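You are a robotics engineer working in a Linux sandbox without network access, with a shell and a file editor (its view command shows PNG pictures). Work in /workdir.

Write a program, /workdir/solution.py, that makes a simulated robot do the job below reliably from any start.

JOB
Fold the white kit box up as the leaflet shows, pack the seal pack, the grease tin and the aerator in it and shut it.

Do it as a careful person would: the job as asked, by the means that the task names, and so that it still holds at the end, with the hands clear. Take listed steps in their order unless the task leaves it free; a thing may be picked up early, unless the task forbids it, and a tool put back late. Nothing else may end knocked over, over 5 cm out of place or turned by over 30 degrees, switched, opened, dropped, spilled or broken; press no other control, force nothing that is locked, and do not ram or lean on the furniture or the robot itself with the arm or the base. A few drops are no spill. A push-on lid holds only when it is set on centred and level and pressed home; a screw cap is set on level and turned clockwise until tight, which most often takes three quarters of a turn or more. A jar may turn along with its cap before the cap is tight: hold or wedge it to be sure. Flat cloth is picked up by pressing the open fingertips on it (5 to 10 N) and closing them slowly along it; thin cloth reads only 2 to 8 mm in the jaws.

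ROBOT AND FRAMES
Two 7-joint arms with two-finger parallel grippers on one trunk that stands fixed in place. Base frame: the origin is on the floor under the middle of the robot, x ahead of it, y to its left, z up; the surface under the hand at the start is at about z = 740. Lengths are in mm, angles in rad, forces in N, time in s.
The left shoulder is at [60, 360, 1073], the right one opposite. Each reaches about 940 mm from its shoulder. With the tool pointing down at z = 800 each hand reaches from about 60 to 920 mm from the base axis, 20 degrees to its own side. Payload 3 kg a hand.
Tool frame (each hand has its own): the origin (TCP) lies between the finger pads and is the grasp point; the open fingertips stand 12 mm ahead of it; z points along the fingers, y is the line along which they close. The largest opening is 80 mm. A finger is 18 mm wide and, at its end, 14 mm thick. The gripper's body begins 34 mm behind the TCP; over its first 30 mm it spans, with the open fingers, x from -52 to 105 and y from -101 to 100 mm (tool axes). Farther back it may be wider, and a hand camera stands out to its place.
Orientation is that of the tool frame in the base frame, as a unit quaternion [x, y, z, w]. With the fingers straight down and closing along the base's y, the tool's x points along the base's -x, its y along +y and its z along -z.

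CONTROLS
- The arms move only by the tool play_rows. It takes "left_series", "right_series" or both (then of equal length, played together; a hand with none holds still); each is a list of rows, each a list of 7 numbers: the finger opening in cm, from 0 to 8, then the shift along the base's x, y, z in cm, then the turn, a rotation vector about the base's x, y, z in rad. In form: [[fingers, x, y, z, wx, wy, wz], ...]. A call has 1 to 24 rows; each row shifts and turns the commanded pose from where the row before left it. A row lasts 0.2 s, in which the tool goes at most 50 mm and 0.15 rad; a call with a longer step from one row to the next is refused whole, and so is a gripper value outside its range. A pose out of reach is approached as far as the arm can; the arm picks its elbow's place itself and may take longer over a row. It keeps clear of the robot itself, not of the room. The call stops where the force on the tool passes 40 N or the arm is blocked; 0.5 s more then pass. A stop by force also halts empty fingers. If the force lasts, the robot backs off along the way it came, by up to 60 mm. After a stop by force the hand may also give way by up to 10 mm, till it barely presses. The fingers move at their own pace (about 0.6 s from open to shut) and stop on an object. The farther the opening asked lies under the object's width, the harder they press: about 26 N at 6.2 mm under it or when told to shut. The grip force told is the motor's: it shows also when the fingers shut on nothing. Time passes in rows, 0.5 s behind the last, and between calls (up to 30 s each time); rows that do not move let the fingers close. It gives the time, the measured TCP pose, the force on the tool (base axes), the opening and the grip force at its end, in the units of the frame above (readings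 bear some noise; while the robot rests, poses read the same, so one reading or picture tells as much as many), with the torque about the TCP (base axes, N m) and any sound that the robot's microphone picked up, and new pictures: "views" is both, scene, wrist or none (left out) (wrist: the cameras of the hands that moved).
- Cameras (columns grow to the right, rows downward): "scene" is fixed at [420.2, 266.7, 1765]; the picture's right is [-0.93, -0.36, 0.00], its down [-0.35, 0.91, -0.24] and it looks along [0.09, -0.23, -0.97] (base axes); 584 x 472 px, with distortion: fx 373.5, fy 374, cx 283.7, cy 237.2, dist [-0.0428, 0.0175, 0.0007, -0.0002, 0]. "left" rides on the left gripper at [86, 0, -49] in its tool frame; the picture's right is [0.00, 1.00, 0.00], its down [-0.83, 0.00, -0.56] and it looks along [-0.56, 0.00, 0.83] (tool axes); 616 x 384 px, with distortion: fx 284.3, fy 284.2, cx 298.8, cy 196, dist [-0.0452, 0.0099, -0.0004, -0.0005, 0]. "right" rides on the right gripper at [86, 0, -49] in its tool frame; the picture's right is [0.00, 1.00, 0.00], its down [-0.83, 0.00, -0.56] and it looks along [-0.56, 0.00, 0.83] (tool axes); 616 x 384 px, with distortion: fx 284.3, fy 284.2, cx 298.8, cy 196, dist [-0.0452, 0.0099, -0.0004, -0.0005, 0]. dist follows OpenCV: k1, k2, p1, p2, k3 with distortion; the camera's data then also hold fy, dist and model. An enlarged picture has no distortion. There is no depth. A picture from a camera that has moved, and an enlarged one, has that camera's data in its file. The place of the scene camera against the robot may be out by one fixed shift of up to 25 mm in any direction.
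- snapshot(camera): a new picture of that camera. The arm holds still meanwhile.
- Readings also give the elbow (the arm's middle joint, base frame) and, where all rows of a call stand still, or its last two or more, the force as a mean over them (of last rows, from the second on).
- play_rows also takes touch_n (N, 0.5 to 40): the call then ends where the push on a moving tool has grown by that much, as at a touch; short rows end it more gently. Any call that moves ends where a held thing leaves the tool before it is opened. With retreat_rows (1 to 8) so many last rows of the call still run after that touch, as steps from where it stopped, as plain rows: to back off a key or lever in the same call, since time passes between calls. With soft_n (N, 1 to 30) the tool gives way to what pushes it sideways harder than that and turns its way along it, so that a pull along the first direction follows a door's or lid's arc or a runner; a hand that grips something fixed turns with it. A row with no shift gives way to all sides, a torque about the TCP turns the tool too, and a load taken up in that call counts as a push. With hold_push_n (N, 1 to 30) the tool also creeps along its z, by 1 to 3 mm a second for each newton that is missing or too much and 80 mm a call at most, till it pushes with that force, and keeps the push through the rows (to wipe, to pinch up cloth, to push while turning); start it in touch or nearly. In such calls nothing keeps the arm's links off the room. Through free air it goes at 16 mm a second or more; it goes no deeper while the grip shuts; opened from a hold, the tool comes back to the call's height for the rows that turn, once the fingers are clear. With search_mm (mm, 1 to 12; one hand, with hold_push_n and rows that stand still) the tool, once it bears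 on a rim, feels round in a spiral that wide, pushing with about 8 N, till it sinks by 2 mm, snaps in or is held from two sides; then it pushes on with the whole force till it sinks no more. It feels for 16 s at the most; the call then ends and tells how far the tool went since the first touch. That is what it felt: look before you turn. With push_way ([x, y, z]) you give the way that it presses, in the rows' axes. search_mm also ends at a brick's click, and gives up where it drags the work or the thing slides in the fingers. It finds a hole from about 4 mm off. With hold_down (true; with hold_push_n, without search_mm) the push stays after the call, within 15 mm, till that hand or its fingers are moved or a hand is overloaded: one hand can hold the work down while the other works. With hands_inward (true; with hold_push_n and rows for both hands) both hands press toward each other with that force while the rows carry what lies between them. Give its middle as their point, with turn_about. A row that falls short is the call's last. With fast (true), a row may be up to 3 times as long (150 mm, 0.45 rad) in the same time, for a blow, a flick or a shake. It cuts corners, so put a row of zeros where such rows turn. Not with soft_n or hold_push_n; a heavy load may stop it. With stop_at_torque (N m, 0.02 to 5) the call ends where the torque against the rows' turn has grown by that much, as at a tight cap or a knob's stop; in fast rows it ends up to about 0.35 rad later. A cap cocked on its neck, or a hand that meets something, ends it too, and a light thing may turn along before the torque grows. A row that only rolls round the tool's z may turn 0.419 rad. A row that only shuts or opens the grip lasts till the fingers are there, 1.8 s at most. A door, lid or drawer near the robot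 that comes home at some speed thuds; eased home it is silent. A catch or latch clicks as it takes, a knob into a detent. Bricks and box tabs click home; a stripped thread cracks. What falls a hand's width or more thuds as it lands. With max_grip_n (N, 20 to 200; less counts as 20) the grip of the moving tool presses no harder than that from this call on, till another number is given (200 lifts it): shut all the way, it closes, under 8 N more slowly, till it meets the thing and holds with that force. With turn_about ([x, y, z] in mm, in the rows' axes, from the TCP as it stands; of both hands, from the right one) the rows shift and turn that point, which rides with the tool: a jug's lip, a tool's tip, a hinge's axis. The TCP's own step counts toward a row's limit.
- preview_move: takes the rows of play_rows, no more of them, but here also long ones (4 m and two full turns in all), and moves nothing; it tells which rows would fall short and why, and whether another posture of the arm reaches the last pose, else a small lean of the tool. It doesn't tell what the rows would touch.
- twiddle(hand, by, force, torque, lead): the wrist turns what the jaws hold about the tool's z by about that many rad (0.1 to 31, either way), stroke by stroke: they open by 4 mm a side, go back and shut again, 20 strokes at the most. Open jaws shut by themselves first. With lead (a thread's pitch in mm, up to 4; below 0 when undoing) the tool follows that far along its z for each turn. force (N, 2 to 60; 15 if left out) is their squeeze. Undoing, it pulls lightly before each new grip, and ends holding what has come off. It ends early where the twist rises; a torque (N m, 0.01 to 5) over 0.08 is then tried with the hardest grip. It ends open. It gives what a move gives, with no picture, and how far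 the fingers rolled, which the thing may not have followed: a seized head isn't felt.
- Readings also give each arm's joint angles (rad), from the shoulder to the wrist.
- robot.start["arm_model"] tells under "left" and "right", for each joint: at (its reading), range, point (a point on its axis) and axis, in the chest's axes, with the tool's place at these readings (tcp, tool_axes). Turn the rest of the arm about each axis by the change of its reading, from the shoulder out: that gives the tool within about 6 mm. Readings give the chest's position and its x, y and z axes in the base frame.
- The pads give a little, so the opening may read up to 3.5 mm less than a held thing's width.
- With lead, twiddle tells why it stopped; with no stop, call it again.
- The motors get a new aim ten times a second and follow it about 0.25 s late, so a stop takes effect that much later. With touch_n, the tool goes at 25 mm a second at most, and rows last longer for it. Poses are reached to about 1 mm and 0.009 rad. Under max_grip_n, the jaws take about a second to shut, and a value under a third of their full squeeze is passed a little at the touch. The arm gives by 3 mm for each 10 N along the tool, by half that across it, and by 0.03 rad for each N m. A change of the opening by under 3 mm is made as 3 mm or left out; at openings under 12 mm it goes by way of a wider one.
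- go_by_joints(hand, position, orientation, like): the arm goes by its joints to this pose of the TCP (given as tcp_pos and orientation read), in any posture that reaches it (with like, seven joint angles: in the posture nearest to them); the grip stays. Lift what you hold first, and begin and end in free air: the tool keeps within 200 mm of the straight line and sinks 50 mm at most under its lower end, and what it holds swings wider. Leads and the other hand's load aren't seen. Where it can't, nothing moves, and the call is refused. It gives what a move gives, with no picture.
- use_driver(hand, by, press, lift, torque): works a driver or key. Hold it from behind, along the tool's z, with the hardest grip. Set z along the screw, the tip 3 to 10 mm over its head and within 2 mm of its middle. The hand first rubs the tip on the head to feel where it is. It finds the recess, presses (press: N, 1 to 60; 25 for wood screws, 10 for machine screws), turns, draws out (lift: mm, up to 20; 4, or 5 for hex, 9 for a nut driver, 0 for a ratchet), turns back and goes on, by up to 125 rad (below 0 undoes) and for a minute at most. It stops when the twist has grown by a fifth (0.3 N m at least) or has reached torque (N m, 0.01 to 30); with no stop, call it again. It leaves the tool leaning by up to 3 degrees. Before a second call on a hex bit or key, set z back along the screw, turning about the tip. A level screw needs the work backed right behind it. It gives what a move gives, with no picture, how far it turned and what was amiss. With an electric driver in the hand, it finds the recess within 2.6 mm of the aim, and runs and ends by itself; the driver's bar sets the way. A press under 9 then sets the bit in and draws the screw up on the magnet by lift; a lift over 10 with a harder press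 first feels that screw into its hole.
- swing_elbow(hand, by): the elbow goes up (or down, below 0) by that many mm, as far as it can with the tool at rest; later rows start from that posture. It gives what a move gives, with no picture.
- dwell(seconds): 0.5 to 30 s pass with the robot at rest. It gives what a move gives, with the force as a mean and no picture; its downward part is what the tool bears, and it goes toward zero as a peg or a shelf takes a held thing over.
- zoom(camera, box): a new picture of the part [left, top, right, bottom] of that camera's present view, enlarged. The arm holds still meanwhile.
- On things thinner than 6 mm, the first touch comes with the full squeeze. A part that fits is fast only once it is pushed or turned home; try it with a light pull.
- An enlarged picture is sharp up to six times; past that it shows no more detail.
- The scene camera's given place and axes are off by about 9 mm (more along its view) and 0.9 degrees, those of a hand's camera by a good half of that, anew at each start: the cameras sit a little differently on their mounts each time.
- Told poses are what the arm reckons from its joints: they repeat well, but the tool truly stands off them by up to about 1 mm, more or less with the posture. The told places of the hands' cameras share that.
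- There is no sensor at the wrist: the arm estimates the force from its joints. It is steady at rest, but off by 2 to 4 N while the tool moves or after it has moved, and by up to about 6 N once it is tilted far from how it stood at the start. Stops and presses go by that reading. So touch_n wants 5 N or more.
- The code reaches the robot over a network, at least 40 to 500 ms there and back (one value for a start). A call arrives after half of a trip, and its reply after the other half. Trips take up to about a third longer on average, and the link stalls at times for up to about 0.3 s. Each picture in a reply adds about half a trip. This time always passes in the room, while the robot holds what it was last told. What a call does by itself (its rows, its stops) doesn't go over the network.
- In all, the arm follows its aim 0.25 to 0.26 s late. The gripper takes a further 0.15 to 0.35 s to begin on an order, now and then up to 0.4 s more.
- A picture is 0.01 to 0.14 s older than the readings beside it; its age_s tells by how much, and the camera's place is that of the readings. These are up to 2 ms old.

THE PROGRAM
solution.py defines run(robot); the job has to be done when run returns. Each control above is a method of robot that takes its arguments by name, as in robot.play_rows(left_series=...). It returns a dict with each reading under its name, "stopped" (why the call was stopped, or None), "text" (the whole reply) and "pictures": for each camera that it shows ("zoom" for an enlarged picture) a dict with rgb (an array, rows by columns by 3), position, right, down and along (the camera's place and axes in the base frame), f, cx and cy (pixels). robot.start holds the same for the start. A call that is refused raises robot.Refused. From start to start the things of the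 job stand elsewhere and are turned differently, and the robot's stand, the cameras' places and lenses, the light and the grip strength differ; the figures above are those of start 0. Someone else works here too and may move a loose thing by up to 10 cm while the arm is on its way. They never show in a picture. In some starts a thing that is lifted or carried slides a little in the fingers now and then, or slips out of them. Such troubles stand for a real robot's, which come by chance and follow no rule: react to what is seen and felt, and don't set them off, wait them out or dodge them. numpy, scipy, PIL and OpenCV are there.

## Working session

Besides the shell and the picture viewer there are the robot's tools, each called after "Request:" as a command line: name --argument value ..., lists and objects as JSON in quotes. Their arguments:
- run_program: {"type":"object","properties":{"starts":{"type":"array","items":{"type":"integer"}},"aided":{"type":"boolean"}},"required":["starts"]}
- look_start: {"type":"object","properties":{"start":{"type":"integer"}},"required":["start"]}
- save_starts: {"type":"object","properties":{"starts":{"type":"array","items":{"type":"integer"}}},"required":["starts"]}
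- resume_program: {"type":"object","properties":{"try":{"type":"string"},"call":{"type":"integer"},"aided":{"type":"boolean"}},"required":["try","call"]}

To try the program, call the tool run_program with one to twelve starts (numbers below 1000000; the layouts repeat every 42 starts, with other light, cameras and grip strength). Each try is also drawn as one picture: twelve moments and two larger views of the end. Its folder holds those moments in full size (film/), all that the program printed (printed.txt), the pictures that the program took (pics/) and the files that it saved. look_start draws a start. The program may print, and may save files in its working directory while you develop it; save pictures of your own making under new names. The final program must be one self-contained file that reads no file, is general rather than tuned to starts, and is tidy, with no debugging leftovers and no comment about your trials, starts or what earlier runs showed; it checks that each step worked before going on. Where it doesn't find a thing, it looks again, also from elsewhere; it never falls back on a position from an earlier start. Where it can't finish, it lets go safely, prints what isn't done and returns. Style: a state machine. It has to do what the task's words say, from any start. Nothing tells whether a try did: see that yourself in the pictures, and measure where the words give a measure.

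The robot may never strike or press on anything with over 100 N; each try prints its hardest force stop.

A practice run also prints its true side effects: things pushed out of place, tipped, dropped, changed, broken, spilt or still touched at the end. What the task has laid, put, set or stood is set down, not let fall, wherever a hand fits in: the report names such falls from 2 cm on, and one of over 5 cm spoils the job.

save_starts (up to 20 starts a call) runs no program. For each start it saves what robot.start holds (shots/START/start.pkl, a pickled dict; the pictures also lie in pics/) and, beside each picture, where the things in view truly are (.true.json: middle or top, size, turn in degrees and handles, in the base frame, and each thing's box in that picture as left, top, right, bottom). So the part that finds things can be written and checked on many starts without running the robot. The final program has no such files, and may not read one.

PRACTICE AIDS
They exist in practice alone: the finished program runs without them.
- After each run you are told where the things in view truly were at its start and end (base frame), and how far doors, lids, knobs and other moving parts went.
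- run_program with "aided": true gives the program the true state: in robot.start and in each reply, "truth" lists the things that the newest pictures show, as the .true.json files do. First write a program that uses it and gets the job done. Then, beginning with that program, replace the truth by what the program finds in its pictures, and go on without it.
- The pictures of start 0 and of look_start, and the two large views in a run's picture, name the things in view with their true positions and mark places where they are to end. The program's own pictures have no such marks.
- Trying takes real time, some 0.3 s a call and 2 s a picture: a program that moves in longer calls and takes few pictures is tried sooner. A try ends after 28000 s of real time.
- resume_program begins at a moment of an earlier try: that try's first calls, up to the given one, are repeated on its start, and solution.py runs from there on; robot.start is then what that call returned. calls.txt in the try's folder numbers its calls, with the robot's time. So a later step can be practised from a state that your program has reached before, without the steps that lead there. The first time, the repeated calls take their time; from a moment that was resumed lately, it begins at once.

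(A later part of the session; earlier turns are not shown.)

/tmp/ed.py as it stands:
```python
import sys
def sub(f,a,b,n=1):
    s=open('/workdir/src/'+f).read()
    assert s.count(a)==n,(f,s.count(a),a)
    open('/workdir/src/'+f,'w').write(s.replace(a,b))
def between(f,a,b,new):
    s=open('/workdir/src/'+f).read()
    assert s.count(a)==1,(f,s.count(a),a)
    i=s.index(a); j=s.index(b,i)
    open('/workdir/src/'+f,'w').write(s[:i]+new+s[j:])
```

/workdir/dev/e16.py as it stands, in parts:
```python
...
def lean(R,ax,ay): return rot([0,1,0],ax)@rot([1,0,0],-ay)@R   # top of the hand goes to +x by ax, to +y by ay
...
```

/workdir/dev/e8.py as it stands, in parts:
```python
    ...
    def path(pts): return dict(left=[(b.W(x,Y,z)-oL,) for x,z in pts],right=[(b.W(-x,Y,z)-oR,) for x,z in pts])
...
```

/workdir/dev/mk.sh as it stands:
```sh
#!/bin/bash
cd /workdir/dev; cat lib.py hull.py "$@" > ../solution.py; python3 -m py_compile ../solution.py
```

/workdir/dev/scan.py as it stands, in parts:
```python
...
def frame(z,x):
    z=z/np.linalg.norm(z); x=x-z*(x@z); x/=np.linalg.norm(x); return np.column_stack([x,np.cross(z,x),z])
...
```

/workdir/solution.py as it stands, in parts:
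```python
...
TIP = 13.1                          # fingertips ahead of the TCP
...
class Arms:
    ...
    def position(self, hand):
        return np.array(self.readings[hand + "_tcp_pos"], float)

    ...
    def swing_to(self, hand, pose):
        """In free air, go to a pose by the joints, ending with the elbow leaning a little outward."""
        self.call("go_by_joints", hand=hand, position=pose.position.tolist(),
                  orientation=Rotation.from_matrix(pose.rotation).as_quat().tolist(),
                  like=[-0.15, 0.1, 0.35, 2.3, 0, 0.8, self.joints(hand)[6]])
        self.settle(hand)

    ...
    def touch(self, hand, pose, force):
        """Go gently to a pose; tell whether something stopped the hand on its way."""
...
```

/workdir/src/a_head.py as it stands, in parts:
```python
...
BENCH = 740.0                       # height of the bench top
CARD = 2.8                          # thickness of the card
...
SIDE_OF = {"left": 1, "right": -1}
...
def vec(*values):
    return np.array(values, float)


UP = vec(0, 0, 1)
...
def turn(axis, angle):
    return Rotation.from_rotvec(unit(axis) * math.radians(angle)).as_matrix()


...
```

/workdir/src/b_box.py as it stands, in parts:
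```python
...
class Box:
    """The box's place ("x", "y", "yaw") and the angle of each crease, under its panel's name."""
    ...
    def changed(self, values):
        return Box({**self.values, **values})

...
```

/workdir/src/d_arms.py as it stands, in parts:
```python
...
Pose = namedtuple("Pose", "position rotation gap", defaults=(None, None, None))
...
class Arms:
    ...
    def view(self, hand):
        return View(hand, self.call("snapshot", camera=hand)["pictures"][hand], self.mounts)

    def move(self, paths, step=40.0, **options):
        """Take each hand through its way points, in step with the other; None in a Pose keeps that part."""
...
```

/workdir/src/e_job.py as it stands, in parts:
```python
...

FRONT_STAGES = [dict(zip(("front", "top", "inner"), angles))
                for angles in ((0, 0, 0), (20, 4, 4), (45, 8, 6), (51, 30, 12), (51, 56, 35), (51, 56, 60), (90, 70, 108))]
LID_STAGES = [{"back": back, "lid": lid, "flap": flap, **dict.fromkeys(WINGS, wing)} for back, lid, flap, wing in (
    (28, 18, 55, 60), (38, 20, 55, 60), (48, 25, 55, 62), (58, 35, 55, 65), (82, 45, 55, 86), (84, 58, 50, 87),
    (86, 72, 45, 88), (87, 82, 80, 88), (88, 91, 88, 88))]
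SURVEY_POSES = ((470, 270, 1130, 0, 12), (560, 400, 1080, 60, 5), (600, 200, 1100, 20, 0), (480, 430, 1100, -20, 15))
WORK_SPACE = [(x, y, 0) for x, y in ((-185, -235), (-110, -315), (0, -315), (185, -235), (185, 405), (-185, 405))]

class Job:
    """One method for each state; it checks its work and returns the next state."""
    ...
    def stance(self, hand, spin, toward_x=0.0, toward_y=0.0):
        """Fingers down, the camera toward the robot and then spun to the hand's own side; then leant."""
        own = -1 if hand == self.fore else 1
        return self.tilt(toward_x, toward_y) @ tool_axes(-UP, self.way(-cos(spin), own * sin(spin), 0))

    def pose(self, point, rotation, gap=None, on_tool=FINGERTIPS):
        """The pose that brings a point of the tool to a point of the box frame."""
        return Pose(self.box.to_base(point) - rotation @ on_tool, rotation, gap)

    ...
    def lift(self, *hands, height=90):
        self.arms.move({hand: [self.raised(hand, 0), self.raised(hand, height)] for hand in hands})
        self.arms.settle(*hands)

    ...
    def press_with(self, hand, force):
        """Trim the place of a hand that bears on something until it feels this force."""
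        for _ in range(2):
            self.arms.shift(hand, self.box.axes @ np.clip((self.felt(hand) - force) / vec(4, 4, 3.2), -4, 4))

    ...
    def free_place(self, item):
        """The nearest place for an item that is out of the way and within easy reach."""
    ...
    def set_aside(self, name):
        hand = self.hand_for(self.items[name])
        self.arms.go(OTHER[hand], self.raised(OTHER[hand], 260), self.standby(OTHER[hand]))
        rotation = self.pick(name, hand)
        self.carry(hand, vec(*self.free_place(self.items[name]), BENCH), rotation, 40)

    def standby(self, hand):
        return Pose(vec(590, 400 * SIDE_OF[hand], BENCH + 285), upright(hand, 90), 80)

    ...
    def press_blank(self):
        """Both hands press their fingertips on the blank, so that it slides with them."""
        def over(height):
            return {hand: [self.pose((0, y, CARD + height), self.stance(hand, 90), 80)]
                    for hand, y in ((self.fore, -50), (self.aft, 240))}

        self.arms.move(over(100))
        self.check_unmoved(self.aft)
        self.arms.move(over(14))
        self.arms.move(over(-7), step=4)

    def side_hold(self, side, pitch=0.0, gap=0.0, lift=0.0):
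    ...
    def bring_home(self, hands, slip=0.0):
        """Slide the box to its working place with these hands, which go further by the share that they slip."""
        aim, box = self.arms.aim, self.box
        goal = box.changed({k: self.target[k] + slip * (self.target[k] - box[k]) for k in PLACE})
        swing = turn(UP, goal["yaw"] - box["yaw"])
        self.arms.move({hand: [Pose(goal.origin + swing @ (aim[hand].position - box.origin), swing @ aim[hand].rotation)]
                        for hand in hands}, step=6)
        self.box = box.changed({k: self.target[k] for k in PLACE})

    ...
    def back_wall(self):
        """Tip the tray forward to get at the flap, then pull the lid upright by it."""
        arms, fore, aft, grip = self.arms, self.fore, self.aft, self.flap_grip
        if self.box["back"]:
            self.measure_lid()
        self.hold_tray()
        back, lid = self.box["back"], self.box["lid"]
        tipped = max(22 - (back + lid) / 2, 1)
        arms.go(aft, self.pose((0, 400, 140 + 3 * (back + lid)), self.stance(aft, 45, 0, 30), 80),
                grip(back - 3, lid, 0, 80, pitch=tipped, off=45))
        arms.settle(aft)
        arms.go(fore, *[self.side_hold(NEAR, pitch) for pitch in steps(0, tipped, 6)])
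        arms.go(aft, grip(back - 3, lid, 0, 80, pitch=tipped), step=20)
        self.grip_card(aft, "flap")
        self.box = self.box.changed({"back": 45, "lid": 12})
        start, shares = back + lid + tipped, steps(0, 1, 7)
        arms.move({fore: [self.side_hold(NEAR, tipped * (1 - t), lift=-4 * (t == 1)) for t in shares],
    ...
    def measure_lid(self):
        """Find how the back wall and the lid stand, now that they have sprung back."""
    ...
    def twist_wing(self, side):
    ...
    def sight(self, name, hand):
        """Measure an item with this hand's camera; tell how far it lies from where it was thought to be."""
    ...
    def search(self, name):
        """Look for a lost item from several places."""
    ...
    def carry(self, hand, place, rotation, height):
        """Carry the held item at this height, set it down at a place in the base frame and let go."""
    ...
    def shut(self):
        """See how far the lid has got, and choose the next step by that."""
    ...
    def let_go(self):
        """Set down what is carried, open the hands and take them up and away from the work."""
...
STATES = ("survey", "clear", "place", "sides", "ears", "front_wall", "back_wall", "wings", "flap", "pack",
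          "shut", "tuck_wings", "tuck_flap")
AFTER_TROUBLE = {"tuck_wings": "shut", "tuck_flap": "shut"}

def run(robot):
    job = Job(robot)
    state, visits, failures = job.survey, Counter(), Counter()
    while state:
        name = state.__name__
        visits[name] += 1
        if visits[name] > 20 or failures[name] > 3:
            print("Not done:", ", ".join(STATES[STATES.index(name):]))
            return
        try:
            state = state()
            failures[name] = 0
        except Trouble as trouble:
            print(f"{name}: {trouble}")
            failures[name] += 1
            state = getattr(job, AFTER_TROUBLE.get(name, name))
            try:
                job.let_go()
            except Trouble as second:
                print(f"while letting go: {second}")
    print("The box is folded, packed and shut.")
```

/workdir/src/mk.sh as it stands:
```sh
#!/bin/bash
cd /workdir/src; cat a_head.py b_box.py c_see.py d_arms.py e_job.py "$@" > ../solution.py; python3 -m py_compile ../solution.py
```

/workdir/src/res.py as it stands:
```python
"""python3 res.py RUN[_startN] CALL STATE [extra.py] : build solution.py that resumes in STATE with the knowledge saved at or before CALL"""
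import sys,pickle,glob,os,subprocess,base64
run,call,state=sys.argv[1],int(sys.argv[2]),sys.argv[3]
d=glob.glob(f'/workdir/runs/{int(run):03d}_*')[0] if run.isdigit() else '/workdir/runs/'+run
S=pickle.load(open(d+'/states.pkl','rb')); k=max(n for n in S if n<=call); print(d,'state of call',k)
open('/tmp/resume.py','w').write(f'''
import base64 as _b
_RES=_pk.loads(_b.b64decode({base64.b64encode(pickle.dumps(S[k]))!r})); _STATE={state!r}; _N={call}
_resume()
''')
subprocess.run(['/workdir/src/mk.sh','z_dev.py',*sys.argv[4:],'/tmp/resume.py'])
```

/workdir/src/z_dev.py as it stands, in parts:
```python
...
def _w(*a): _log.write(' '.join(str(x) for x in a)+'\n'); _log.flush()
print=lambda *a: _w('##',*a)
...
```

Request:
resume_program --try "091_start77" --call 58 --aided true

```text
start 77: the program ran to its end; ended at 102 s after 20 calls; force stops 0; side effects: kit box is still touched; kit box lid is still touched; picture: runs/092_start77/film.png
truly, at the start (base frame, mm): white kit box middle [513.0, 67.0, 741.0], turned -152.0 degrees; seal pack middle [571.0, 311.0, 750.0], turned 146.0 degrees; white kit box inside top [514.0, 65.0, 743.0], turned -152.0 degrees; grease tin middle [525.0, 423.0, 750.0], turned -28.0 degrees; aerator middle [454.0, -257.0, 749.0], turned 136.0 degrees; white kit box right back ear middle [467.0, -93.0, 741.0], turned to 0.0 degrees (shut 90.0, open 0.0); white kit box back wall middle [570.0, -40.0, 741.0], turned to -0.0 degrees (shut 90.0, open 0.0); white kit box right side middle [411.0, 13.0, 741.0], turned to 0.0 degrees (shut 90.0, open 0.0); white kit box right lid wing middle [531.0, -194.0, 741.0], turned to 0.0 degrees (shut 90.0, open 0.0); white kit box lid middle [623.0, -142.0, 741.0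], turned to 0.0 degrees (shut 90.0, open 0.0); white kit box left back ear middle [672.0, 14.0, 741.0], turned to 0.0 degrees (shut 90.0, open 0.0); white kit box left front ear middle [558.0, 229.0, 741.0], turned to -0.0 degrees (shut 90.0, open 0.0); white kit box right front ear middle [354.0, 121.0, 741.0], turned to -0.0 degrees (shut 90.0, open 0.0); white kit box left side middle [616.0, 121.0, 741.0], turned to 0.0 degrees (shut 90.0, open 0.0); white kit box front wall middle [457.0, 174.0, 741.0], turned to -0.0 degrees (shut 90.0, open 0.0); white kit box inner wall middle [432.0, 222.0, 741.0], turned to 0.0 degrees (shut 90.0, open 0.0)
truly, at the end (base frame, mm): white kit box middle [523.0, 72.0, 741.0], turned -160.0 degrees; seal pack middle [642.0, 432.0, 750.0], turned 146.0 degrees; white kit box inside top [524.0, 70.0, 743.0], turned -160.0 degrees; grease tin middle [526.0, 441.0, 750.0], turned -28.0 degrees; aerator middle [461.0, -349.0, 749.0], turned 136.0 degrees; white kit box lid middle [603.0, -150.0, 741.0], turned to 0.0 degrees (shut 90.0, open 0.0); white kit box front wall middle [482.0, 186.0, 742.0], turned to 0.0 degrees (shut 90.0, open 0.0); white kit box right lid wing middle [505.0, -189.0, 742.0], turned to 0.0 degrees (shut 90.0, open 0.0); white kit box wall top middle [473.0, 211.0, 742.0], turned to -0.0 degrees (shut 90.0, open 0.0); white kit box lid flap middle [641.0, -255.0, 741.0], turned to 0.0 degrees (shut 90.0, open 0.0); white kit box left side middle [632.0, 111.0, 742.0], turned to 0.0 degrees (shut 90.0, open 0.0); white kit box left lid wing middle [704.0, -117.0, 742.0], turned to 0.0 degrees (shut 90.0, open 0.0); white kit box back wall middle [564.0, -42.0, 741.0], turned to -0.0 degrees (shut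 90.0, open 0.0); white kit box left front ear middle [590.0, 226.0, 742.0], turned to 0.0 degrees (shut 90.0, open 0.0); white kit box inner wall middle [464.0, 237.0, 742.0], turned to -0.0 degrees (shut 90.0, open 0.0); white kit box right side middle [414.0, 33.0, 742.0], turned to 0.0 degrees (shut 90.0, open 0.0)
truly, parts that move: white kit box right back ear turns from 90 (shut) to 0 (open) degrees: 0 at the start, 0 to 0 on the way, 0 at the end; white kit box back wall turns from 90 (shut) to 0 (open) degrees: -0 at the start, -0 to -0 on the way, -0 at the end; white kit box right side turns from 90 (shut) to 0 (open) degrees: 0 at the start, 0 to 0 on the way, 0 at the end; white kit box right lid wing turns from 90 (shut) to 0 (open) degrees: 0 at the start, 0 to 0 on the way, 0 at the end; white kit box lid turns from 90 (shut) to 0 (open) degrees: 0 at the start, 0 to 0 on the way, 0 at the end; white kit box left back ear turns from 90 (shut) to 0 (open) degrees: 0 at the start, 0 to 0 on the way, 0 at the end; white kit box left front ear turns from 90 (shut) to 0 (open) degrees: -0 at the start, -0 to -0 on the way, 0 at the end; white kit box right front ear turns from 90 (shut) to 0 (open) degrees: -0 at the start, -0 to -0 on the way, 0 at the end
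```

```bash
cd /workdir; cut -c1-200 runs/092_start77/log.txt | sed 's/array//g' | head -50
```

```text
59  F[-7 -7 20]g79.6 A[2 -1 13]g79.8  box@513,67,741/-152/0 pack@642,432,750/146/0 tin@526,441,750/-28/0 aerator@461,-349,749/136/0  
[(([-2. , -0.4,  6.4]), ([-9.8,  3.2, 20.2]), ([ 1.2, -0.1,  3.7])), (([0.1, 0.5, 6.3]), ([ 1.3,  1.4, 12.9]), ([-2.4,  1.8,  3.4]))]
60  F[-8 -6 19]g79.6 A[3 0 13]g79.2   
[(([-2. , -1.4,  6.7]), ([-9.9,  1.1, 19. ]), ([ 1.5, -0.1,  4.5])), (([1.2, 0.5, 6.4]), ([ 2.9,  1.4, 13.2]), ([-2.8,  1.5,  3.4]))]
61  F[-6 -3 18]g79.6 A[2 -0 13]g79.2   
[(([-1.5, -1.3,  6.7]), ([-7.2,  0.1, 17.5]), ([1.9, 1.3, 5.2])), (([ 1.3, -0. ,  6.5]), ([ 1.8,  1.4, 12.7]), ([-0.9,  1.1,  4.8]))]
62  F[-6 -4 18]g79.6 A[4 1 12]g79.4  box@516,67,741/-153/0  
[(([-1.4, -1.7,  6.7]), ([-7.8,  0.9, 17.9]), ([1.3, 1.1, 3.4])), (([ 2.5, -0.1,  6.7]), ([ 4.3,  0.6, 12.3]), ([-1.3,  1.4,  3.1]))]
63  F[-4 -4 17]g79.6 A[4 2 13]g79.4   
[(([-0.4, -1.2,  6.7]), ([-5.2,  2. , 16.6]), ([ 0. , -0.3,  4.4])), (([2.2, 0.1, 6.4]), ([ 4.6,  0.7, 12.8]), ([0.3, 1.5, 2.6]))]
64  F[-7 -5 18]g79.6 A[5 3 12]g79.2   
[(([-1.4, -1.9,  6.7]), ([-8.4,  1.1, 18.4]), ([ 0.4, -0.2,  3.7])), (([ 2.6, -0.4,  6.5]), ([ 5.4, -0.2, 11.8]), ([-1.3,  3.3,  3.7]))]
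65  F[-7 -5 19]g79.6 A[5 2 12]g79.0   
[(([-1.6, -2. ,  6.5]), ([-8.9,  0.8, 18.7]), ([ 1.1, -1.6,  3.6])), (([ 2. , -0.5,  6.4]), ([ 5.7,  0.8, 12.2]), ([-1.8,  2.6,  3. ]))]
66  F[-5 -5 18]g79.8 A[4 3 11]g79.2   
[(([-0.2, -1.1,  6.4]), ([-7.1,  1.7, 17.8]), ([-0.1,  0.1,  4.2])), (([ 2.7, -0.6,  6.5]), ([ 5.3, -1.1, 11.3]), ([-0.8,  3.4,  2.7]))]
67  F[-8 -5 18]g79.8 A[3 2 12]g79.8   
[(([-1.3, -1.6,  6.5]), ([-9. ,  0.5, 18.1]), ([0.3, 0. , 5.3])), (([ 2.3, -0.6,  6.4]), ([ 3.7, -0.7, 11.8]), ([-2.5,  1.2,  2.8]))]
68  F[-7 -5 18]g79.6 A[5 3 10]g79.0   
[(([-1.4, -1.5,  6.7]), ([-8.9,  1.2, 17.9]), ([0.5, 0.5, 4.4])), (([ 1.9, -0.8,  6.5]), ([ 5.6, -0.1, 10.5]), ([-2. ,  2.7,  2.6]))]
69  F[-7 -5 18]g79.8 A[5 2 12]g79.2  box@519,69,741/-156/0  
[(([-1.1, -1.6,  6.6]), ([-8.7,  1.5, 17.9]), ([ 0.3, -0.5,  3.7])), (([ 2. , -0.6,  6.4]), ([ 5.5,  0.8, 12.4]), ([-4.8,  2.9,  3.6]))]
70  F[-6 -3 16]g79.4 A[5 3 12]g79.0   
[(([-0.2, -1.3,  6.8]), ([-6.3,  0. , 16.1]), ([ 1.1, -1.2,  5.8])), (([ 2.6, -1.1,  6.5]), ([ 5.4, -0.1, 12.4]), ([-2.5,  3.7,  3.2]))]
71  F[-8 -4 17]g79.6 A[4 4 11]g79.2   
[(([-0.8, -1.4,  6.8]), ([-8.6,  0.2, 17.4]), ([ 0.9, -0.7,  4.2])), (([ 2.3, -0.7,  6.4]), ([ 5.7, -1.9, 11.3]), ([-3.2,  4.4,  3.6]))]
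72  F[-8 -4 17]g79.6 A[5 4 11]g79.0   
[(([-1.1, -1.4,  6.6]), ([-8.4, -0.3, 17.4]), ([0.5, 0.4, 5.2])), (([ 2.3, -0.9,  6.6]), ([ 6.1, -1. , 11.1]), ([-2.3,  2.7,  0.9]))]
73  F[-7 -5 19]g79.6 A[5 4 11]g79.0   
[(([-0.9, -1.6,  6.7]), ([-8.1,  1.3, 18.8]), ([0.2, 0.7, 2.7])), (([ 2.7, -0.9,  6.5]), ([ 5.9, -1.4, 10.8]), ([-1.8,  2.4,  3.3]))]
74  F[-7 -5 19]g79.6 A[5 5 9]g79.0   
[(([-1.2, -1.8,  6.8]), ([-8.5,  1.2, 19. ]), ([-0.2,  0.8,  2.8])), (([ 2.2, -1.1,  6.5]), ([ 6.7, -1.8,  9.3]), ([-1.2,  3. ,  3.8]))]
75  F[-7 -5 18]g79.6 A[6 4 10]g79.0   
[(([-1.4, -1.7,  6.6]), ([-8.2,  1.2, 17.5]), ([0.5, 0.6, 2.7])), (([ 2. , -1.1,  6.5]), ([ 6.6, -0.5,  9.8]), ([-1.2,  3.5,  2.7]))]
76  F[-7 -4 18]g79.8 A[5 4 10]g79.2  box@522,71,741/-159/0  
[(([-1.2, -1.9,  6.6]), ([-8.3,  0.3, 17.5]), ([0.7, 0.7, 3. ])), (([ 2.2, -0.6,  6.4]), ([ 6.2, -0.9, 10.5]), ([-1.7,  4. ,  4.6]))]
77  F[-7 -5 18]g79.8 A[6 4 10]g79.0   
[(([-1.3, -2.2,  6.5]), ([-8.1,  1. , 18.1]), ([0.1, 0.6, 1.9])), (([ 2.2, -1. ,  6.6]), ([ 7.7, -0.8,  9.8]), ([-1.8,  4. ,  2.7]))]
78  F[-8 -5 23]g79.6 A[6 4 11]g79.0   
[(([-1. , -1.8,  6.9]), ([-9.8,  0.5, 22.6]), ([1.6, 1.9, 4.9])), (([ 2. , -1.1,  6.5]), ([ 6.8, -0.7, 11.1]), ([-1.3,  2.5,  1.8]))]
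## The box is folded, packed and shut.
```

```bash
cd /workdir; python3 lg.py 091 -g 'press_blank<take_stock:930' -w 130 | grep -o 'F\[.*' | awk '{print $3,$6}' | sed 's/\]//g; s/g[0-9.]*//g' | tr '\n' ';'; cd src; cat > /tmp/x1.py <<'E'
def exp(s):
    a=s.arms
    for force,step in ((13,6),(13,6),(None,3),(None,6),(10,6),(13,4),(None,6)):
        s.lift(*SIDE_OF,height=30)
        t=_T['white kit box']; a.view('left'); t=_T['white kit box']
        s.box=Box(dict(x=t['centre'][0],y=t['centre'][1],yaw=t['yaw']%360))
        over=lambda h:{hand:[s.pose((0,y,CARD+h),s.stance(hand,90),80)] for hand,y in((s.fore,-50),(s.aft,240))}
        a.move(over(14)); a.move(over(-7),step=4)
        if force:
            a.move({h:[Pose(a.aim[h].position+UP*(a.force(h)[2]-force)/2.8)] for h in SIDE_OF})
        aim,box=dict(a.aim),s.box; sg=1 if box['yaw']>203 else -1
        goal=box.changed({'yaw':box['yaw']-8*sg,'x':box['x']+12*sg}); sw=turn(UP,goal['yaw']-box['yaw'])
        _w('TRY',force,step,sg,[a.force(h) for h in SIDE_OF])
        try: a.move({h:[Pose(goal.origin+sw@(aim[h].position-box.origin),sw@aim[h].rotation)] for h in SIDE_OF},step=step)
        except Trouble as e: _w('TROUBLE',e)
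        s.lift(*SIDE_OF,height=30); a.view('left'); t=_T['white kit box']; _w('MOVED',t['yaw']%360-box['yaw'],t['centre'][0]-box['x'])
        if sg>0 and t['yaw']%360<205:
            a.move({h:[Pose(goal.origin+sw@(aim[h].position-box.origin)+UP*20,sw@aim[h].rotation)] for h in SIDE_OF})
            a.move({h:[Pose(goal.origin+sw@(aim[h].position-box.origin),sw@aim[h].rotation)] for h in SIDE_OF},step=4)
            a.move({h:[aim[h]] for h in SIDE_OF},step=1.5)
Job.exp=exp
E
python3 res.py 091_start77 58 exp /tmp/x1.py
```

```text
13 15;16 15;13 14;11 15;12 9;14 9;13 14;12 12;13 9;11 10;12 11;17 15;14 14;15 12;13 15;19 14;14 11;15 15;9 16;14 12;13 17;12 11;13 13;18 16;18 10;18 13;18 13;13 16;13 14;11 13;/workdir/runs/091_start77 state of call 51
```

Request:
resume_program --try "091_start77" --call 58 --aided true

```text
start 77: the program ran to its end; ended at 132 s after 39 calls; force stops 1, the hardest at 40 N; side effects: none; picture: runs/093_start77/film.png
truly, at the start (base frame, mm): white kit box middle [513.0, 67.0, 741.0], turned -152.0 degrees; seal pack middle [571.0, 311.0, 750.0], turned 146.0 degrees; white kit box inside top [514.0, 65.0, 743.0], turned -152.0 degrees; grease tin middle [525.0, 423.0, 750.0], turned -28.0 degrees; aerator middle [454.0, -257.0, 749.0], turned 136.0 degrees; white kit box right back ear middle [467.0, -93.0, 741.0], turned to 0.0 degrees (shut 90.0, open 0.0); white kit box back wall middle [570.0, -40.0, 741.0], turned to -0.0 degrees (shut 90.0, open 0.0); white kit box right side middle [411.0, 13.0, 741.0], turned to 0.0 degrees (shut 90.0, open 0.0); white kit box right lid wing middle [531.0, -194.0, 741.0], turned to 0.0 degrees (shut 90.0, open 0.0); white kit box lid middle [623.0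, -142.0, 741.0], turned to 0.0 degrees (shut 90.0, open 0.0); white kit box left back ear middle [672.0, 14.0, 741.0], turned to 0.0 degrees (shut 90.0, open 0.0); white kit box left front ear middle [558.0, 229.0, 741.0], turned to -0.0 degrees (shut 90.0, open 0.0); white kit box right front ear middle [354.0, 121.0, 741.0], turned to -0.0 degrees (shut 90.0, open 0.0); white kit box left side middle [616.0, 121.0, 741.0], turned to 0.0 degrees (shut 90.0, open 0.0); white kit box front wall middle [457.0, 174.0, 741.0], turned to -0.0 degrees (shut 90.0, open 0.0); white kit box inner wall middle [432.0, 222.0, 741.0], turned to 0.0 degrees (shut 90.0, open 0.0)
truly, at the end (base frame, mm): white kit box middle [519.0, 62.0, 742.0], turned -157.0 degrees; white kit box inside top [519.0, 60.0, 743.0], turned -157.0 degrees; aerator middle [461.0, -349.0, 749.0], turned 136.0 degrees; white kit box lid middle [611.0, -156.0, 742.0], turned to -0.0 degrees (shut 90.0, open 0.0); white kit box front wall middle [472.0, 173.0, 742.0], turned to 0.0 degrees (shut 90.0, open 0.0); white kit box right lid wing middle [514.0, -200.0, 742.0], turned to 0.1 degrees (shut 90.0, open 0.0); white kit box lid flap middle [654.0, -258.0, 742.0], turned to 0.0 degrees (shut 90.0, open 0.0); white kit box left side middle [625.0, 107.0, 742.0], turned to 0.0 degrees (shut 90.0, open 0.0); white kit box left lid wing middle [709.0, -118.0, 742.0], turned to 0.1 degrees (shut 90.0, open 0.0); white kit box back wall middle [566.0, -49.0, 742.0], turned to 0.0 degrees (shut 90.0, open 0.0); white kit box left front ear middle [577.0, 220.0, 742.0], turned to 0.0 degrees (shut 90.0, open 0.0); white kit box right side middle [412.0, 17.0, 742.0], turned to 0.0 degrees (shut 90.0,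 open 0.0); white kit box right front ear middle [364.0, 130.0, 742.0], turned to 0.0 degrees (shut 90.0, open 0.0); white kit box right back ear middle [459.0, -94.0, 742.0], turned to 0.0 degrees (shut 90.0, open 0.0); white kit box left back ear middle [672.0, -4.0, 742.0], turned to 0.0 degrees (shut 90.0, open 0.0); leaflet middle [899.0, 6.0, 873.0], turned -87.0 degrees
truly, parts that move: white kit box right back ear turns from 90 (shut) to 0 (open) degrees: 0 at the start, 0 to 0 on the way, 0 at the end; white kit box back wall turns from 90 (shut) to 0 (open) degrees: -0 at the start, -0 to -0 on the way, 0 at the end; white kit box right side turns from 90 (shut) to 0 (open) degrees: 0 at the start, 0 to 0 on the way, 0 at the end; white kit box right lid wing turns from 90 (shut) to 0 (open) degrees: 0 at the start, 0 to 0.1 on the way, 0.1 at the end; white kit box lid turns from 90 (shut) to 0 (open) degrees: 0 at the start, 0 to 0 on the way, -0 at the end; white kit box left back ear turns from 90 (shut) to 0 (open) degrees: 0 at the start, 0 to 0 on the way, 0 at the end; white kit box left front ear turns from 90 (shut) to 0 (open) degrees: -0 at the start, -0 to -0 on the way, 0 at the end; white kit box right front ear turns from 90 (shut) to 0 (open) degrees: -0 at the start, -0 to -0 on the way, 0 at the end
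```

```bash
cd /workdir; grep -E 'TRY|TROUBLE|MOVED|##' runs/093_start77/log.txt | sed 's/array//g' | cut -c1-200 | head -50
```

```text
TRY 13 6 1 [([-4.1,  2.9, 14.2]), ([-6.5, -2.6, 13.7])]
MOVED -4.0 3.0
TRY 13 6 1 [([-3. ,  3.7, 14. ]), ([-5.2, -3.7, 13. ])]
MOVED -4.0 3.0
TRY None 3 1 [([-4.3,  5.2, 19.3]), ([-7.9, -3.8, 15.6])]
MOVED -3.0 3.0
TRY None 6 1 [([-4.7,  4.6, 18.7]), ([-5.3, -0.4, 12.6])]
MOVED -3.0 3.0
## exp: stopped in row 5 (left hand): the force on the tool passed its limit at 40 N (the readings are from after the stop); the commanded pose is now the measured one
## The box is folded, packed and shut.
```

```bash
cd /workdir; python3 - <<'E'
import sys; sys.path.insert(0,'/tmp')
from ed import *
sub('/workdir/src/e_job.py','''        self.arms.move(over(-7), step=4)
''','''        self.arms.move(over(-4), step=4)
        for hand in SIDE_OF:
            self.press_with(hand, vec(0, 0, 13))
''')
E
python3 lg.py 091 -n 74 -s sides -w 150 | grep -v 'park<' | head -90
```

```text
== 091_start74 OK sides*5
>> sides at 69 clock 96.7
= LOCATE x=576.7 y=84.6 yaw=179.0 side+=-0.2 side-=-0.3 sup 436 0.99 err [0.3 0.6] -0.0
73 hold_down<sides:962 F[-2 2 1] A[2 2 1]
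75 hold_down<sides:964 F[-1 1 -1] A[1 2 1]
76 hold_down<sides:965 F[0 1 0] A[-7 4 25]
77 press_with<hold_down:764 F[0 1 0] A[-1 1 25]
78 press_with<hold_down:764 F[0 1 0] A[-2 2 28]
79 press_with<sides:764 F[0 1 0] A[-4 0 28]
80 press_with<sides:764 F[0 1 0] A[-7 1 29]
81 break_crease<sides:1003 F[-1 0 1] A[-8 2 30]
82 break_crease<sides:1006 F[-2 -1 6] A[-7 1 29]
83 break_crease<sides:1009 F[6 0 6] A[-7 1 29]
84 break_crease<sides:1009 F[12 1 4] A[-7 1 30]
85 break_crease<sides:1015 F[15 0 0] A[-7 1 30] box@576,84,746/179/1 lid=3 bw=-2 ls=9
86 break_crease<sides:1015 F[14 1 -2] A[-7 1 30] box@576,84,751/179/3 lid=5 ls=17
87 break_crease<sides:1015 F[1 0 0] A[-7 1 29] box@576,85,742/180/0 lid=0 bw=0 ls=13
88 break_crease<sides:1023 F[1 0 4] A[-7 0 30]
89 let_up<sides:969 F[-1 1 2] A[-7 2 30]
91 lift<let_up:738 F[0 3 1] A[1 1 0]
>> sides at 91 clock 125.0
= LOCATE x=575.4 y=83.8 yaw=179.3 side+=12.5 side-=-0.5 sup 439 0.99 err [0.6 -0.2] -0.3
95 hold_down<sides:962 F[-1 1 -1] A[2 3 0]
97 hold_down<sides:964 F[-1 3 0] A[1 4 2]
98 hold_down<sides:965 F[-1 4 0] A[-5 4 24]
99 press_with<hold_down:764 F[-1 4 0] A[0 2 24]
100 press_with<hold_down:764 F[-1 4 0] A[-2 1 27]
101 press_with<sides:764 F[-1 4 0] A[-3 1 30]
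102 press_with<sides:764 F[-1 4 -1] A[-6 1 29]
103 break_crease<sides:1003 F[-2 2 0] A[-6 1 29]
104 break_crease<sides:1006 F[-2 2 8] A[-5 1 28]
105 break_crease<sides:1009 F[5 2 6] A[-6 2 29]
106 break_crease<sides:1009 F[7 2 6] A[-6 2 29]
107 break_crease<sides:1009 F[12 4 5] A[-6 2 29]
108 break_crease<sides:1015 F[6 2 -1] A[-6 2 29] ls=27
109 break_crease<sides:1015 F[9 4 -1] A[-6 2 29] ls=38
110 break_crease<sides:1015 F[7 2 1] A[-6 1 28] ls=59
111 break_crease<sides:1022 F[7 2 1] A[-6 2 29]
112 break_crease<sides:1023 F[0 0 2] A[-6 2 28] ls=30
113 fold_over<sides:1031 F[2 1 1] A[-6 2 29]
114 fold_over<sides:1033 F[0 0 2] A[-5 2 29]
115 fold_over<sides:1038 F[7 2 11] A[-5 1 28] lbe=-3 ls=138 lfe=-3
116 fold_over<sides:1039 F[5 2 9] A[-5 2 28] lbe=-12 ls=142 lfe=-11
117 fold_over<sides:1040 F[0 3 -1] A[-5 2 28] lbe=-1 ls=84 lfe=-1
118 let_up<sides:969 F[1 1 0] A[-5 3 29]
120 lift<let_up:738 F[0 3 3] A[0 0 0]
>> sides at 120 clock 176.4
= LOCATE x=575.7 y=83.2 yaw=179.3 side+=83.3 side-=-0.7 sup 421 0.98 err [0.3 0.2] -0.3
124 hold_down<sides:962 F[0 1 0] A[1 4 0]
126 hold_down<sides:964 F[0 2 1] A[1 1 -1]
127 hold_down<sides:965 F[0 2 1] A[-6 4 23]
128 press_with<hold_down:764 F[0 2 1] A[-1 2 26]
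129 press_with<hold_down:764 F[0 2 1] A[0 0 25]
130 press_with<sides:764 F[0 2 1] A[3 0 27]
131 press_with<sides:764 F[0 2 1] A[3 -1 27]
132 break_crease<sides:1003 F[-1 0 2] A[4 -1 27]
133 break_crease<sides:1006 F[-1 0 9] A[4 -1 27]
134 break_crease<sides:1009 F[-9 2 11] A[4 -1 26]
135 break_crease<sides:1009 F[-8 1 12] A[4 -1 26]
136 break_crease<sides:1009 F[-14 -1 14] A[5 -1 26]
137 break_crease<sides:1015 F[-9 1 0] A[5 -1 24] box@578,82,744/179/0 lid=2 bw=-2 rs=7
138 break_crease<sides:1015 F[-15 0 -3] A[8 0 25] box@582,81,747/178/2 rs=12
139 break_crease<sides:1015 F[-16 -2 5] A[12 0 24]g78.7 box@585,80,742/178/0 lid=0 bw=0 rs=36
140 break_crease<sides:1022 F[-15 -2 6] A[12 0 24]g78.7
141 break_crease<sides:1023 F[-1 1 3] A[10 0 25]g78.7 rs=16
142 fold_over<sides:1031 F[-1 2 2] A[10 1 25]g78.7
143 fold_over<sides:1033 F[0 1 2] A[10 0 24]g78.7
144 fold_over<sides:1038 F[0 1 2] A[10 1 25]g78.7
145 fold_over<sides:1039 F[0 1 2] A[10 0 25]g78.7
146 fold_over<sides:1040 F[1 3 -2] A[9 1 25]g78.7
147 let_up<sides:969 F[1 1 1] A[9 1 26]g78.7
150 lift<let_up:738 F[-1 2 2] A[0 1 -2] box@581,80,742/178/0
>> sides at 150 clock 228.8
= LOCATE x=580.4 y=80.7 yaw=177.5 side+=83.2 side-=16.6 sup 418 0.99 err [0.7 0.7] 0.5
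154 hold_down<sides:962 F[1 1 3] A[1 1 2]
156 hold_down<sides:964 F[-1 3 2] A[2 1 0]
157 hold_down<sides:965 F[-1 3 2] A[-5 3 21]
158 press_with<hold_down:764 F[-1 3 2] A[-4 1 25]
159 press_with<hold_down:764 F[-1 3 2] A[-1 1 26]
160 press_with<sides:764 F[-1 3 2] A[2 0 28]
161 press_with<sides:764 F[-1 3 2] A[6 -1 26]
162 fold_over<sides:1031 F[1 -1 0] A[5 -2 27]
163 fold_over<sides:1033 F[2 0 1] A[5 -1 27]
164 fold_over<sides:1038 F[-11 -2 15] A[6 -2 26] rbe=-4 rs=140 rfe=-4
165 fold_over<sides:1039 F[-6 0 10] A[6 -1 26] rbe=-20 rs=145 rfe=-20
166 fold_over<sides:1040 F[1 1 2] A[6 -1 26] rbe=-7 rs=85 rfe=-7
167 let_up<sides:969 F[0 1 0] A[5 -1 27]
169 lift<let_up:738 F[1 0 2] A[1 2 0]
>> sides at 169 clock 265.9
= LOCATE x=578.7 y=80.2 yaw=177.4 side+=83.2 side-=85.1 sup 360 0.88 err [0.3 0.2] -0.4Traceback (most recent call last):
  File "<stdin>", line 3, in <module>
  File "/tmp/ed.py", line 3, in sub
    s=open('/workdir/src/'+f).read()
      ~~~~^^^^^^^^^^^^^^^^^^^
FileNotFoundError: [Errno 2] No such file or directory: '/workdir/src//workdir/src/e_job.py'
```

```bash
cd /workdir; python3 - <<'E'
import sys; sys.path.insert(0,'/tmp')
from ed import *
f='e_job.py'
sub(f,'''        self.arms.move(over(-7), step=4)
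''','''        self.arms.move(over(-4), step=4)
        for hand in SIDE_OF:
            self.press_with(hand, vec(0, 0, 13))
''')
sub(f,'''FRONT_STAGES = [dict(zip(("front", "top", "inner"), angles))
                for angles in ((0, 0, 0), (20, 4, 4), (45, 8, 6), (51, 30, 12), (51, 56, 35), (51, 56, 60), (90, 70, 108))]
''','''# The shapes that the front wall and the lid go through, by their creases.
FRONT_STAGES = [{"front": front, "top": top, "inner": inner} for front, top, inner in (
    (0, 0, 0), (20, 4, 4), (45, 8, 6), (51, 30, 12), (51, 56, 35), (51, 56, 60), (90, 70, 108))]
''')
sub(f,'''SURVEY_POSES = (''','''# Where the left hand looks over the bench from: x, y, z, spin, lean. The right hand mirrors it.
SURVEY_POSES = (''')
sub(f,'''WORK_SPACE = [''','''# The outline that the hands need for folding, in the box frame.
WORK_SPACE = [''')
sub(f,'''        aim, box = self.arms.aim, self.box
        goal =''','''        aims, box = {hand: self.arms.aim[hand] for hand in hands}, self.box
        goal =''')
sub(f,'''        self.arms.move({hand: [Pose(goal.origin + swing @ (aim[hand].position - box.origin), swing @ aim[hand].rotation)]
                        for hand in hands}, step=6)
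''','''        self.arms.move({hand: [Pose(goal.origin + swing @ (aim.position - box.origin), swing @ aim.rotation)]
                        for hand, aim in aims.items()}, step=6)
''')
sub(f,'''        self.carry(hand, vec(*self.free_place(self.items[name]), BENCH), rotation, 40)
''','''        self.carry(hand, vec(*self.free_place(self.items[name]), BENCH), rotation, 40)
        if self.sight(name, hand) is None:
            self.search(name)
''')
sub(f,'''                self.measure_lid()
                self.twist_wing(side)
''','''                self.measure_lid()
                if self.box["back"] < 25:
                    return self.back_wall
                self.twist_wing(side)
''')
s=open('src/e_job.py').read()
i=s.index('def run(robot):')
s=s[:i]+'''def run(robot):
    job = Job(robot)
    state, visits, failures = job.survey, Counter(), Counter()
    while state:
        name = state.__name__
        visits[name] += 1
        if visits[name] > 20 or failures[name] > 3:
            job.let_go()
            print("Not done:", ", ".join(STATES[STATES.index(name):]))
            return
        try:
            state = state()
            failures[name] = 0
        except (Trouble, ValueError, cv2.error) as trouble:
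            print(f"{name}: {trouble}")
            failures[name] += 1
            job.let_go()
            state = getattr(job, AFTER_TROUBLE.get(name, name))
    print("The box is folded, packed and shut.")
'''
open('src/e_job.py','w').write(s)
E
sed -n '/    def let_go/,/^STATES/p' src/e_job.py
```

```text
    def let_go(self):
        """Set down what is carried, open the hands and take them up and away from the work."""
        arms = self.arms
        if self.carried:
            name, hand = self.carried
            self.carried = None
            if arms.gap(hand) > ITEMS[name].width / 2:
                arms.touch(hand, Pose(vec(*arms.aim[hand].position[:2], BENCH + 6 + TIP)), 6)
                self.items[name] = self.items[name]._replace(place=arms.position(hand)[:2])
        order = (self.aft, self.fore) if self.box else tuple(SIDE_OF)
        for hand in order:
            with suppress(Trouble):
                wide = 80 if self.tray_held and hand == self.aft else min(80, arms.gap(hand) + 22)
                arms.set_gap(hand, max(arms.aim[hand].gap, wide), max_grip_n=200)
                self.draw_back(hand, 60)
        self.tray_held = False
        for hand in order:
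            with suppress(Trouble):
                arms.shift(hand, vec(0, 50 * SIDE_OF[hand], 30))
        for hand in order:
            try:
                arms.go(hand, self.raised(hand, 270), self.standby(hand))
                arms.straighten(hand)
            except Trouble:
                arms.swing_to(hand, self.standby(hand))


STATES = ("survey", "clear", "place", "sides", "ears", "front_wall", "back_wall", "wings", "flap", "pack",
```

```bash
cd /workdir; python3 - <<'E'
import sys; sys.path.insert(0,'/tmp')
from ed import *
f='e_job.py'
sub(f,'''                arms.touch(hand, Pose(vec(*arms.aim[hand].position[:2], BENCH + 6 + TIP)), 6)
''','''                with suppress(Trouble):
                    arms.touch(hand, Pose(vec(*arms.aim[hand].position[:2], BENCH + 6 + TIP)), 6)
''')
sub(f,'''                arms.swing_to(hand, self.standby(hand))
''','''                with suppress(Trouble):
                    arms.swing_to(hand, self.standby(hand))
''')
E
cd src; ./mk.sh; cd ..; awk 'length>120{print FILENAME":"FNR}' solution.py; python3 -m pyflakes solution.py 2>&1 | head; grep -n '#' solution.py | cut -c1-140; wc -l solution.py; python3 - <<'E'
import ast,re
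s=open('/workdir/solution.py').read(); t=ast.parse(s)
for n in ast.walk(t):
    if isinstance(n,ast.FunctionDef) and len(re.findall(r'\b'+n.name+r'\b',s))<2: print('unused',n.name)
for n in t.body:
    if isinstance(n,ast.Assign):
        for x in ast.walk(n.targets[0]):
            if isinstance(x,ast.Name) and len(re.findall(r'\b'+x.id+r'\b',s))<2: print('unused',x.id)
for a in set(re.findall(r'self\.(\w+) =',s)):
    if len(re.findall(r'\.'+a+r'\b',s))<2: print('attr',a)
E
```

```text
python3.13: No module named pyflakes
17:BENCH = 740.0                       # height of the bench top
18:CARD = 2.8                          # thickness of the card
19:TIP = 13.1                          # fingertips ahead of the TCP
20:FINGER = 14.0                       # thickness of a fingertip
36:REACH = 770.0                       # from the shoulder, with the fingers straight down on the bench
64:# ---------------------------------------------------------------------------- the box
163:# ---------------------------------------------------------------------------- seeing
166:MOUNT_SPREAD = vec(5, 5, 5, 0.01, 0.01, 0.01)       # how far a hand camera may sit off: mm, rad
490:# ---------------------------------------------------------------------------- moving
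675:# ---------------------------------------------------------------------------- the job
677:# The shapes that the front wall and the lid go through, by their creases.
683:# Where the left hand looks over the bench from: x, y, z, spin, lean. The right hand mirrors it.
685:# The outline that the hands need for folding, in the box frame.
701:    # ---- the box frame
734:    # ---- small moves and checks
797:    # ---- finding everything
857:    # ---- making room
960:    # ---- side walls and ears
1082:    # ---- the rolled front wall
1192:    # ---- back wall, wings and flap
1312:    # ---- the items
1424:        if name in inside:          # it has fallen in: it gets one try at being laid in its place
1436:    # ---- shutting
1496:        with suppress(Trouble):     # if a wing catches, the next look shows it
1534:    # ---- when a step fails
1588 solution.py
unused __getitem__
```

```bash
cd /workdir/src; ./mk.sh z_dev.py
```

```text
(no output)
```

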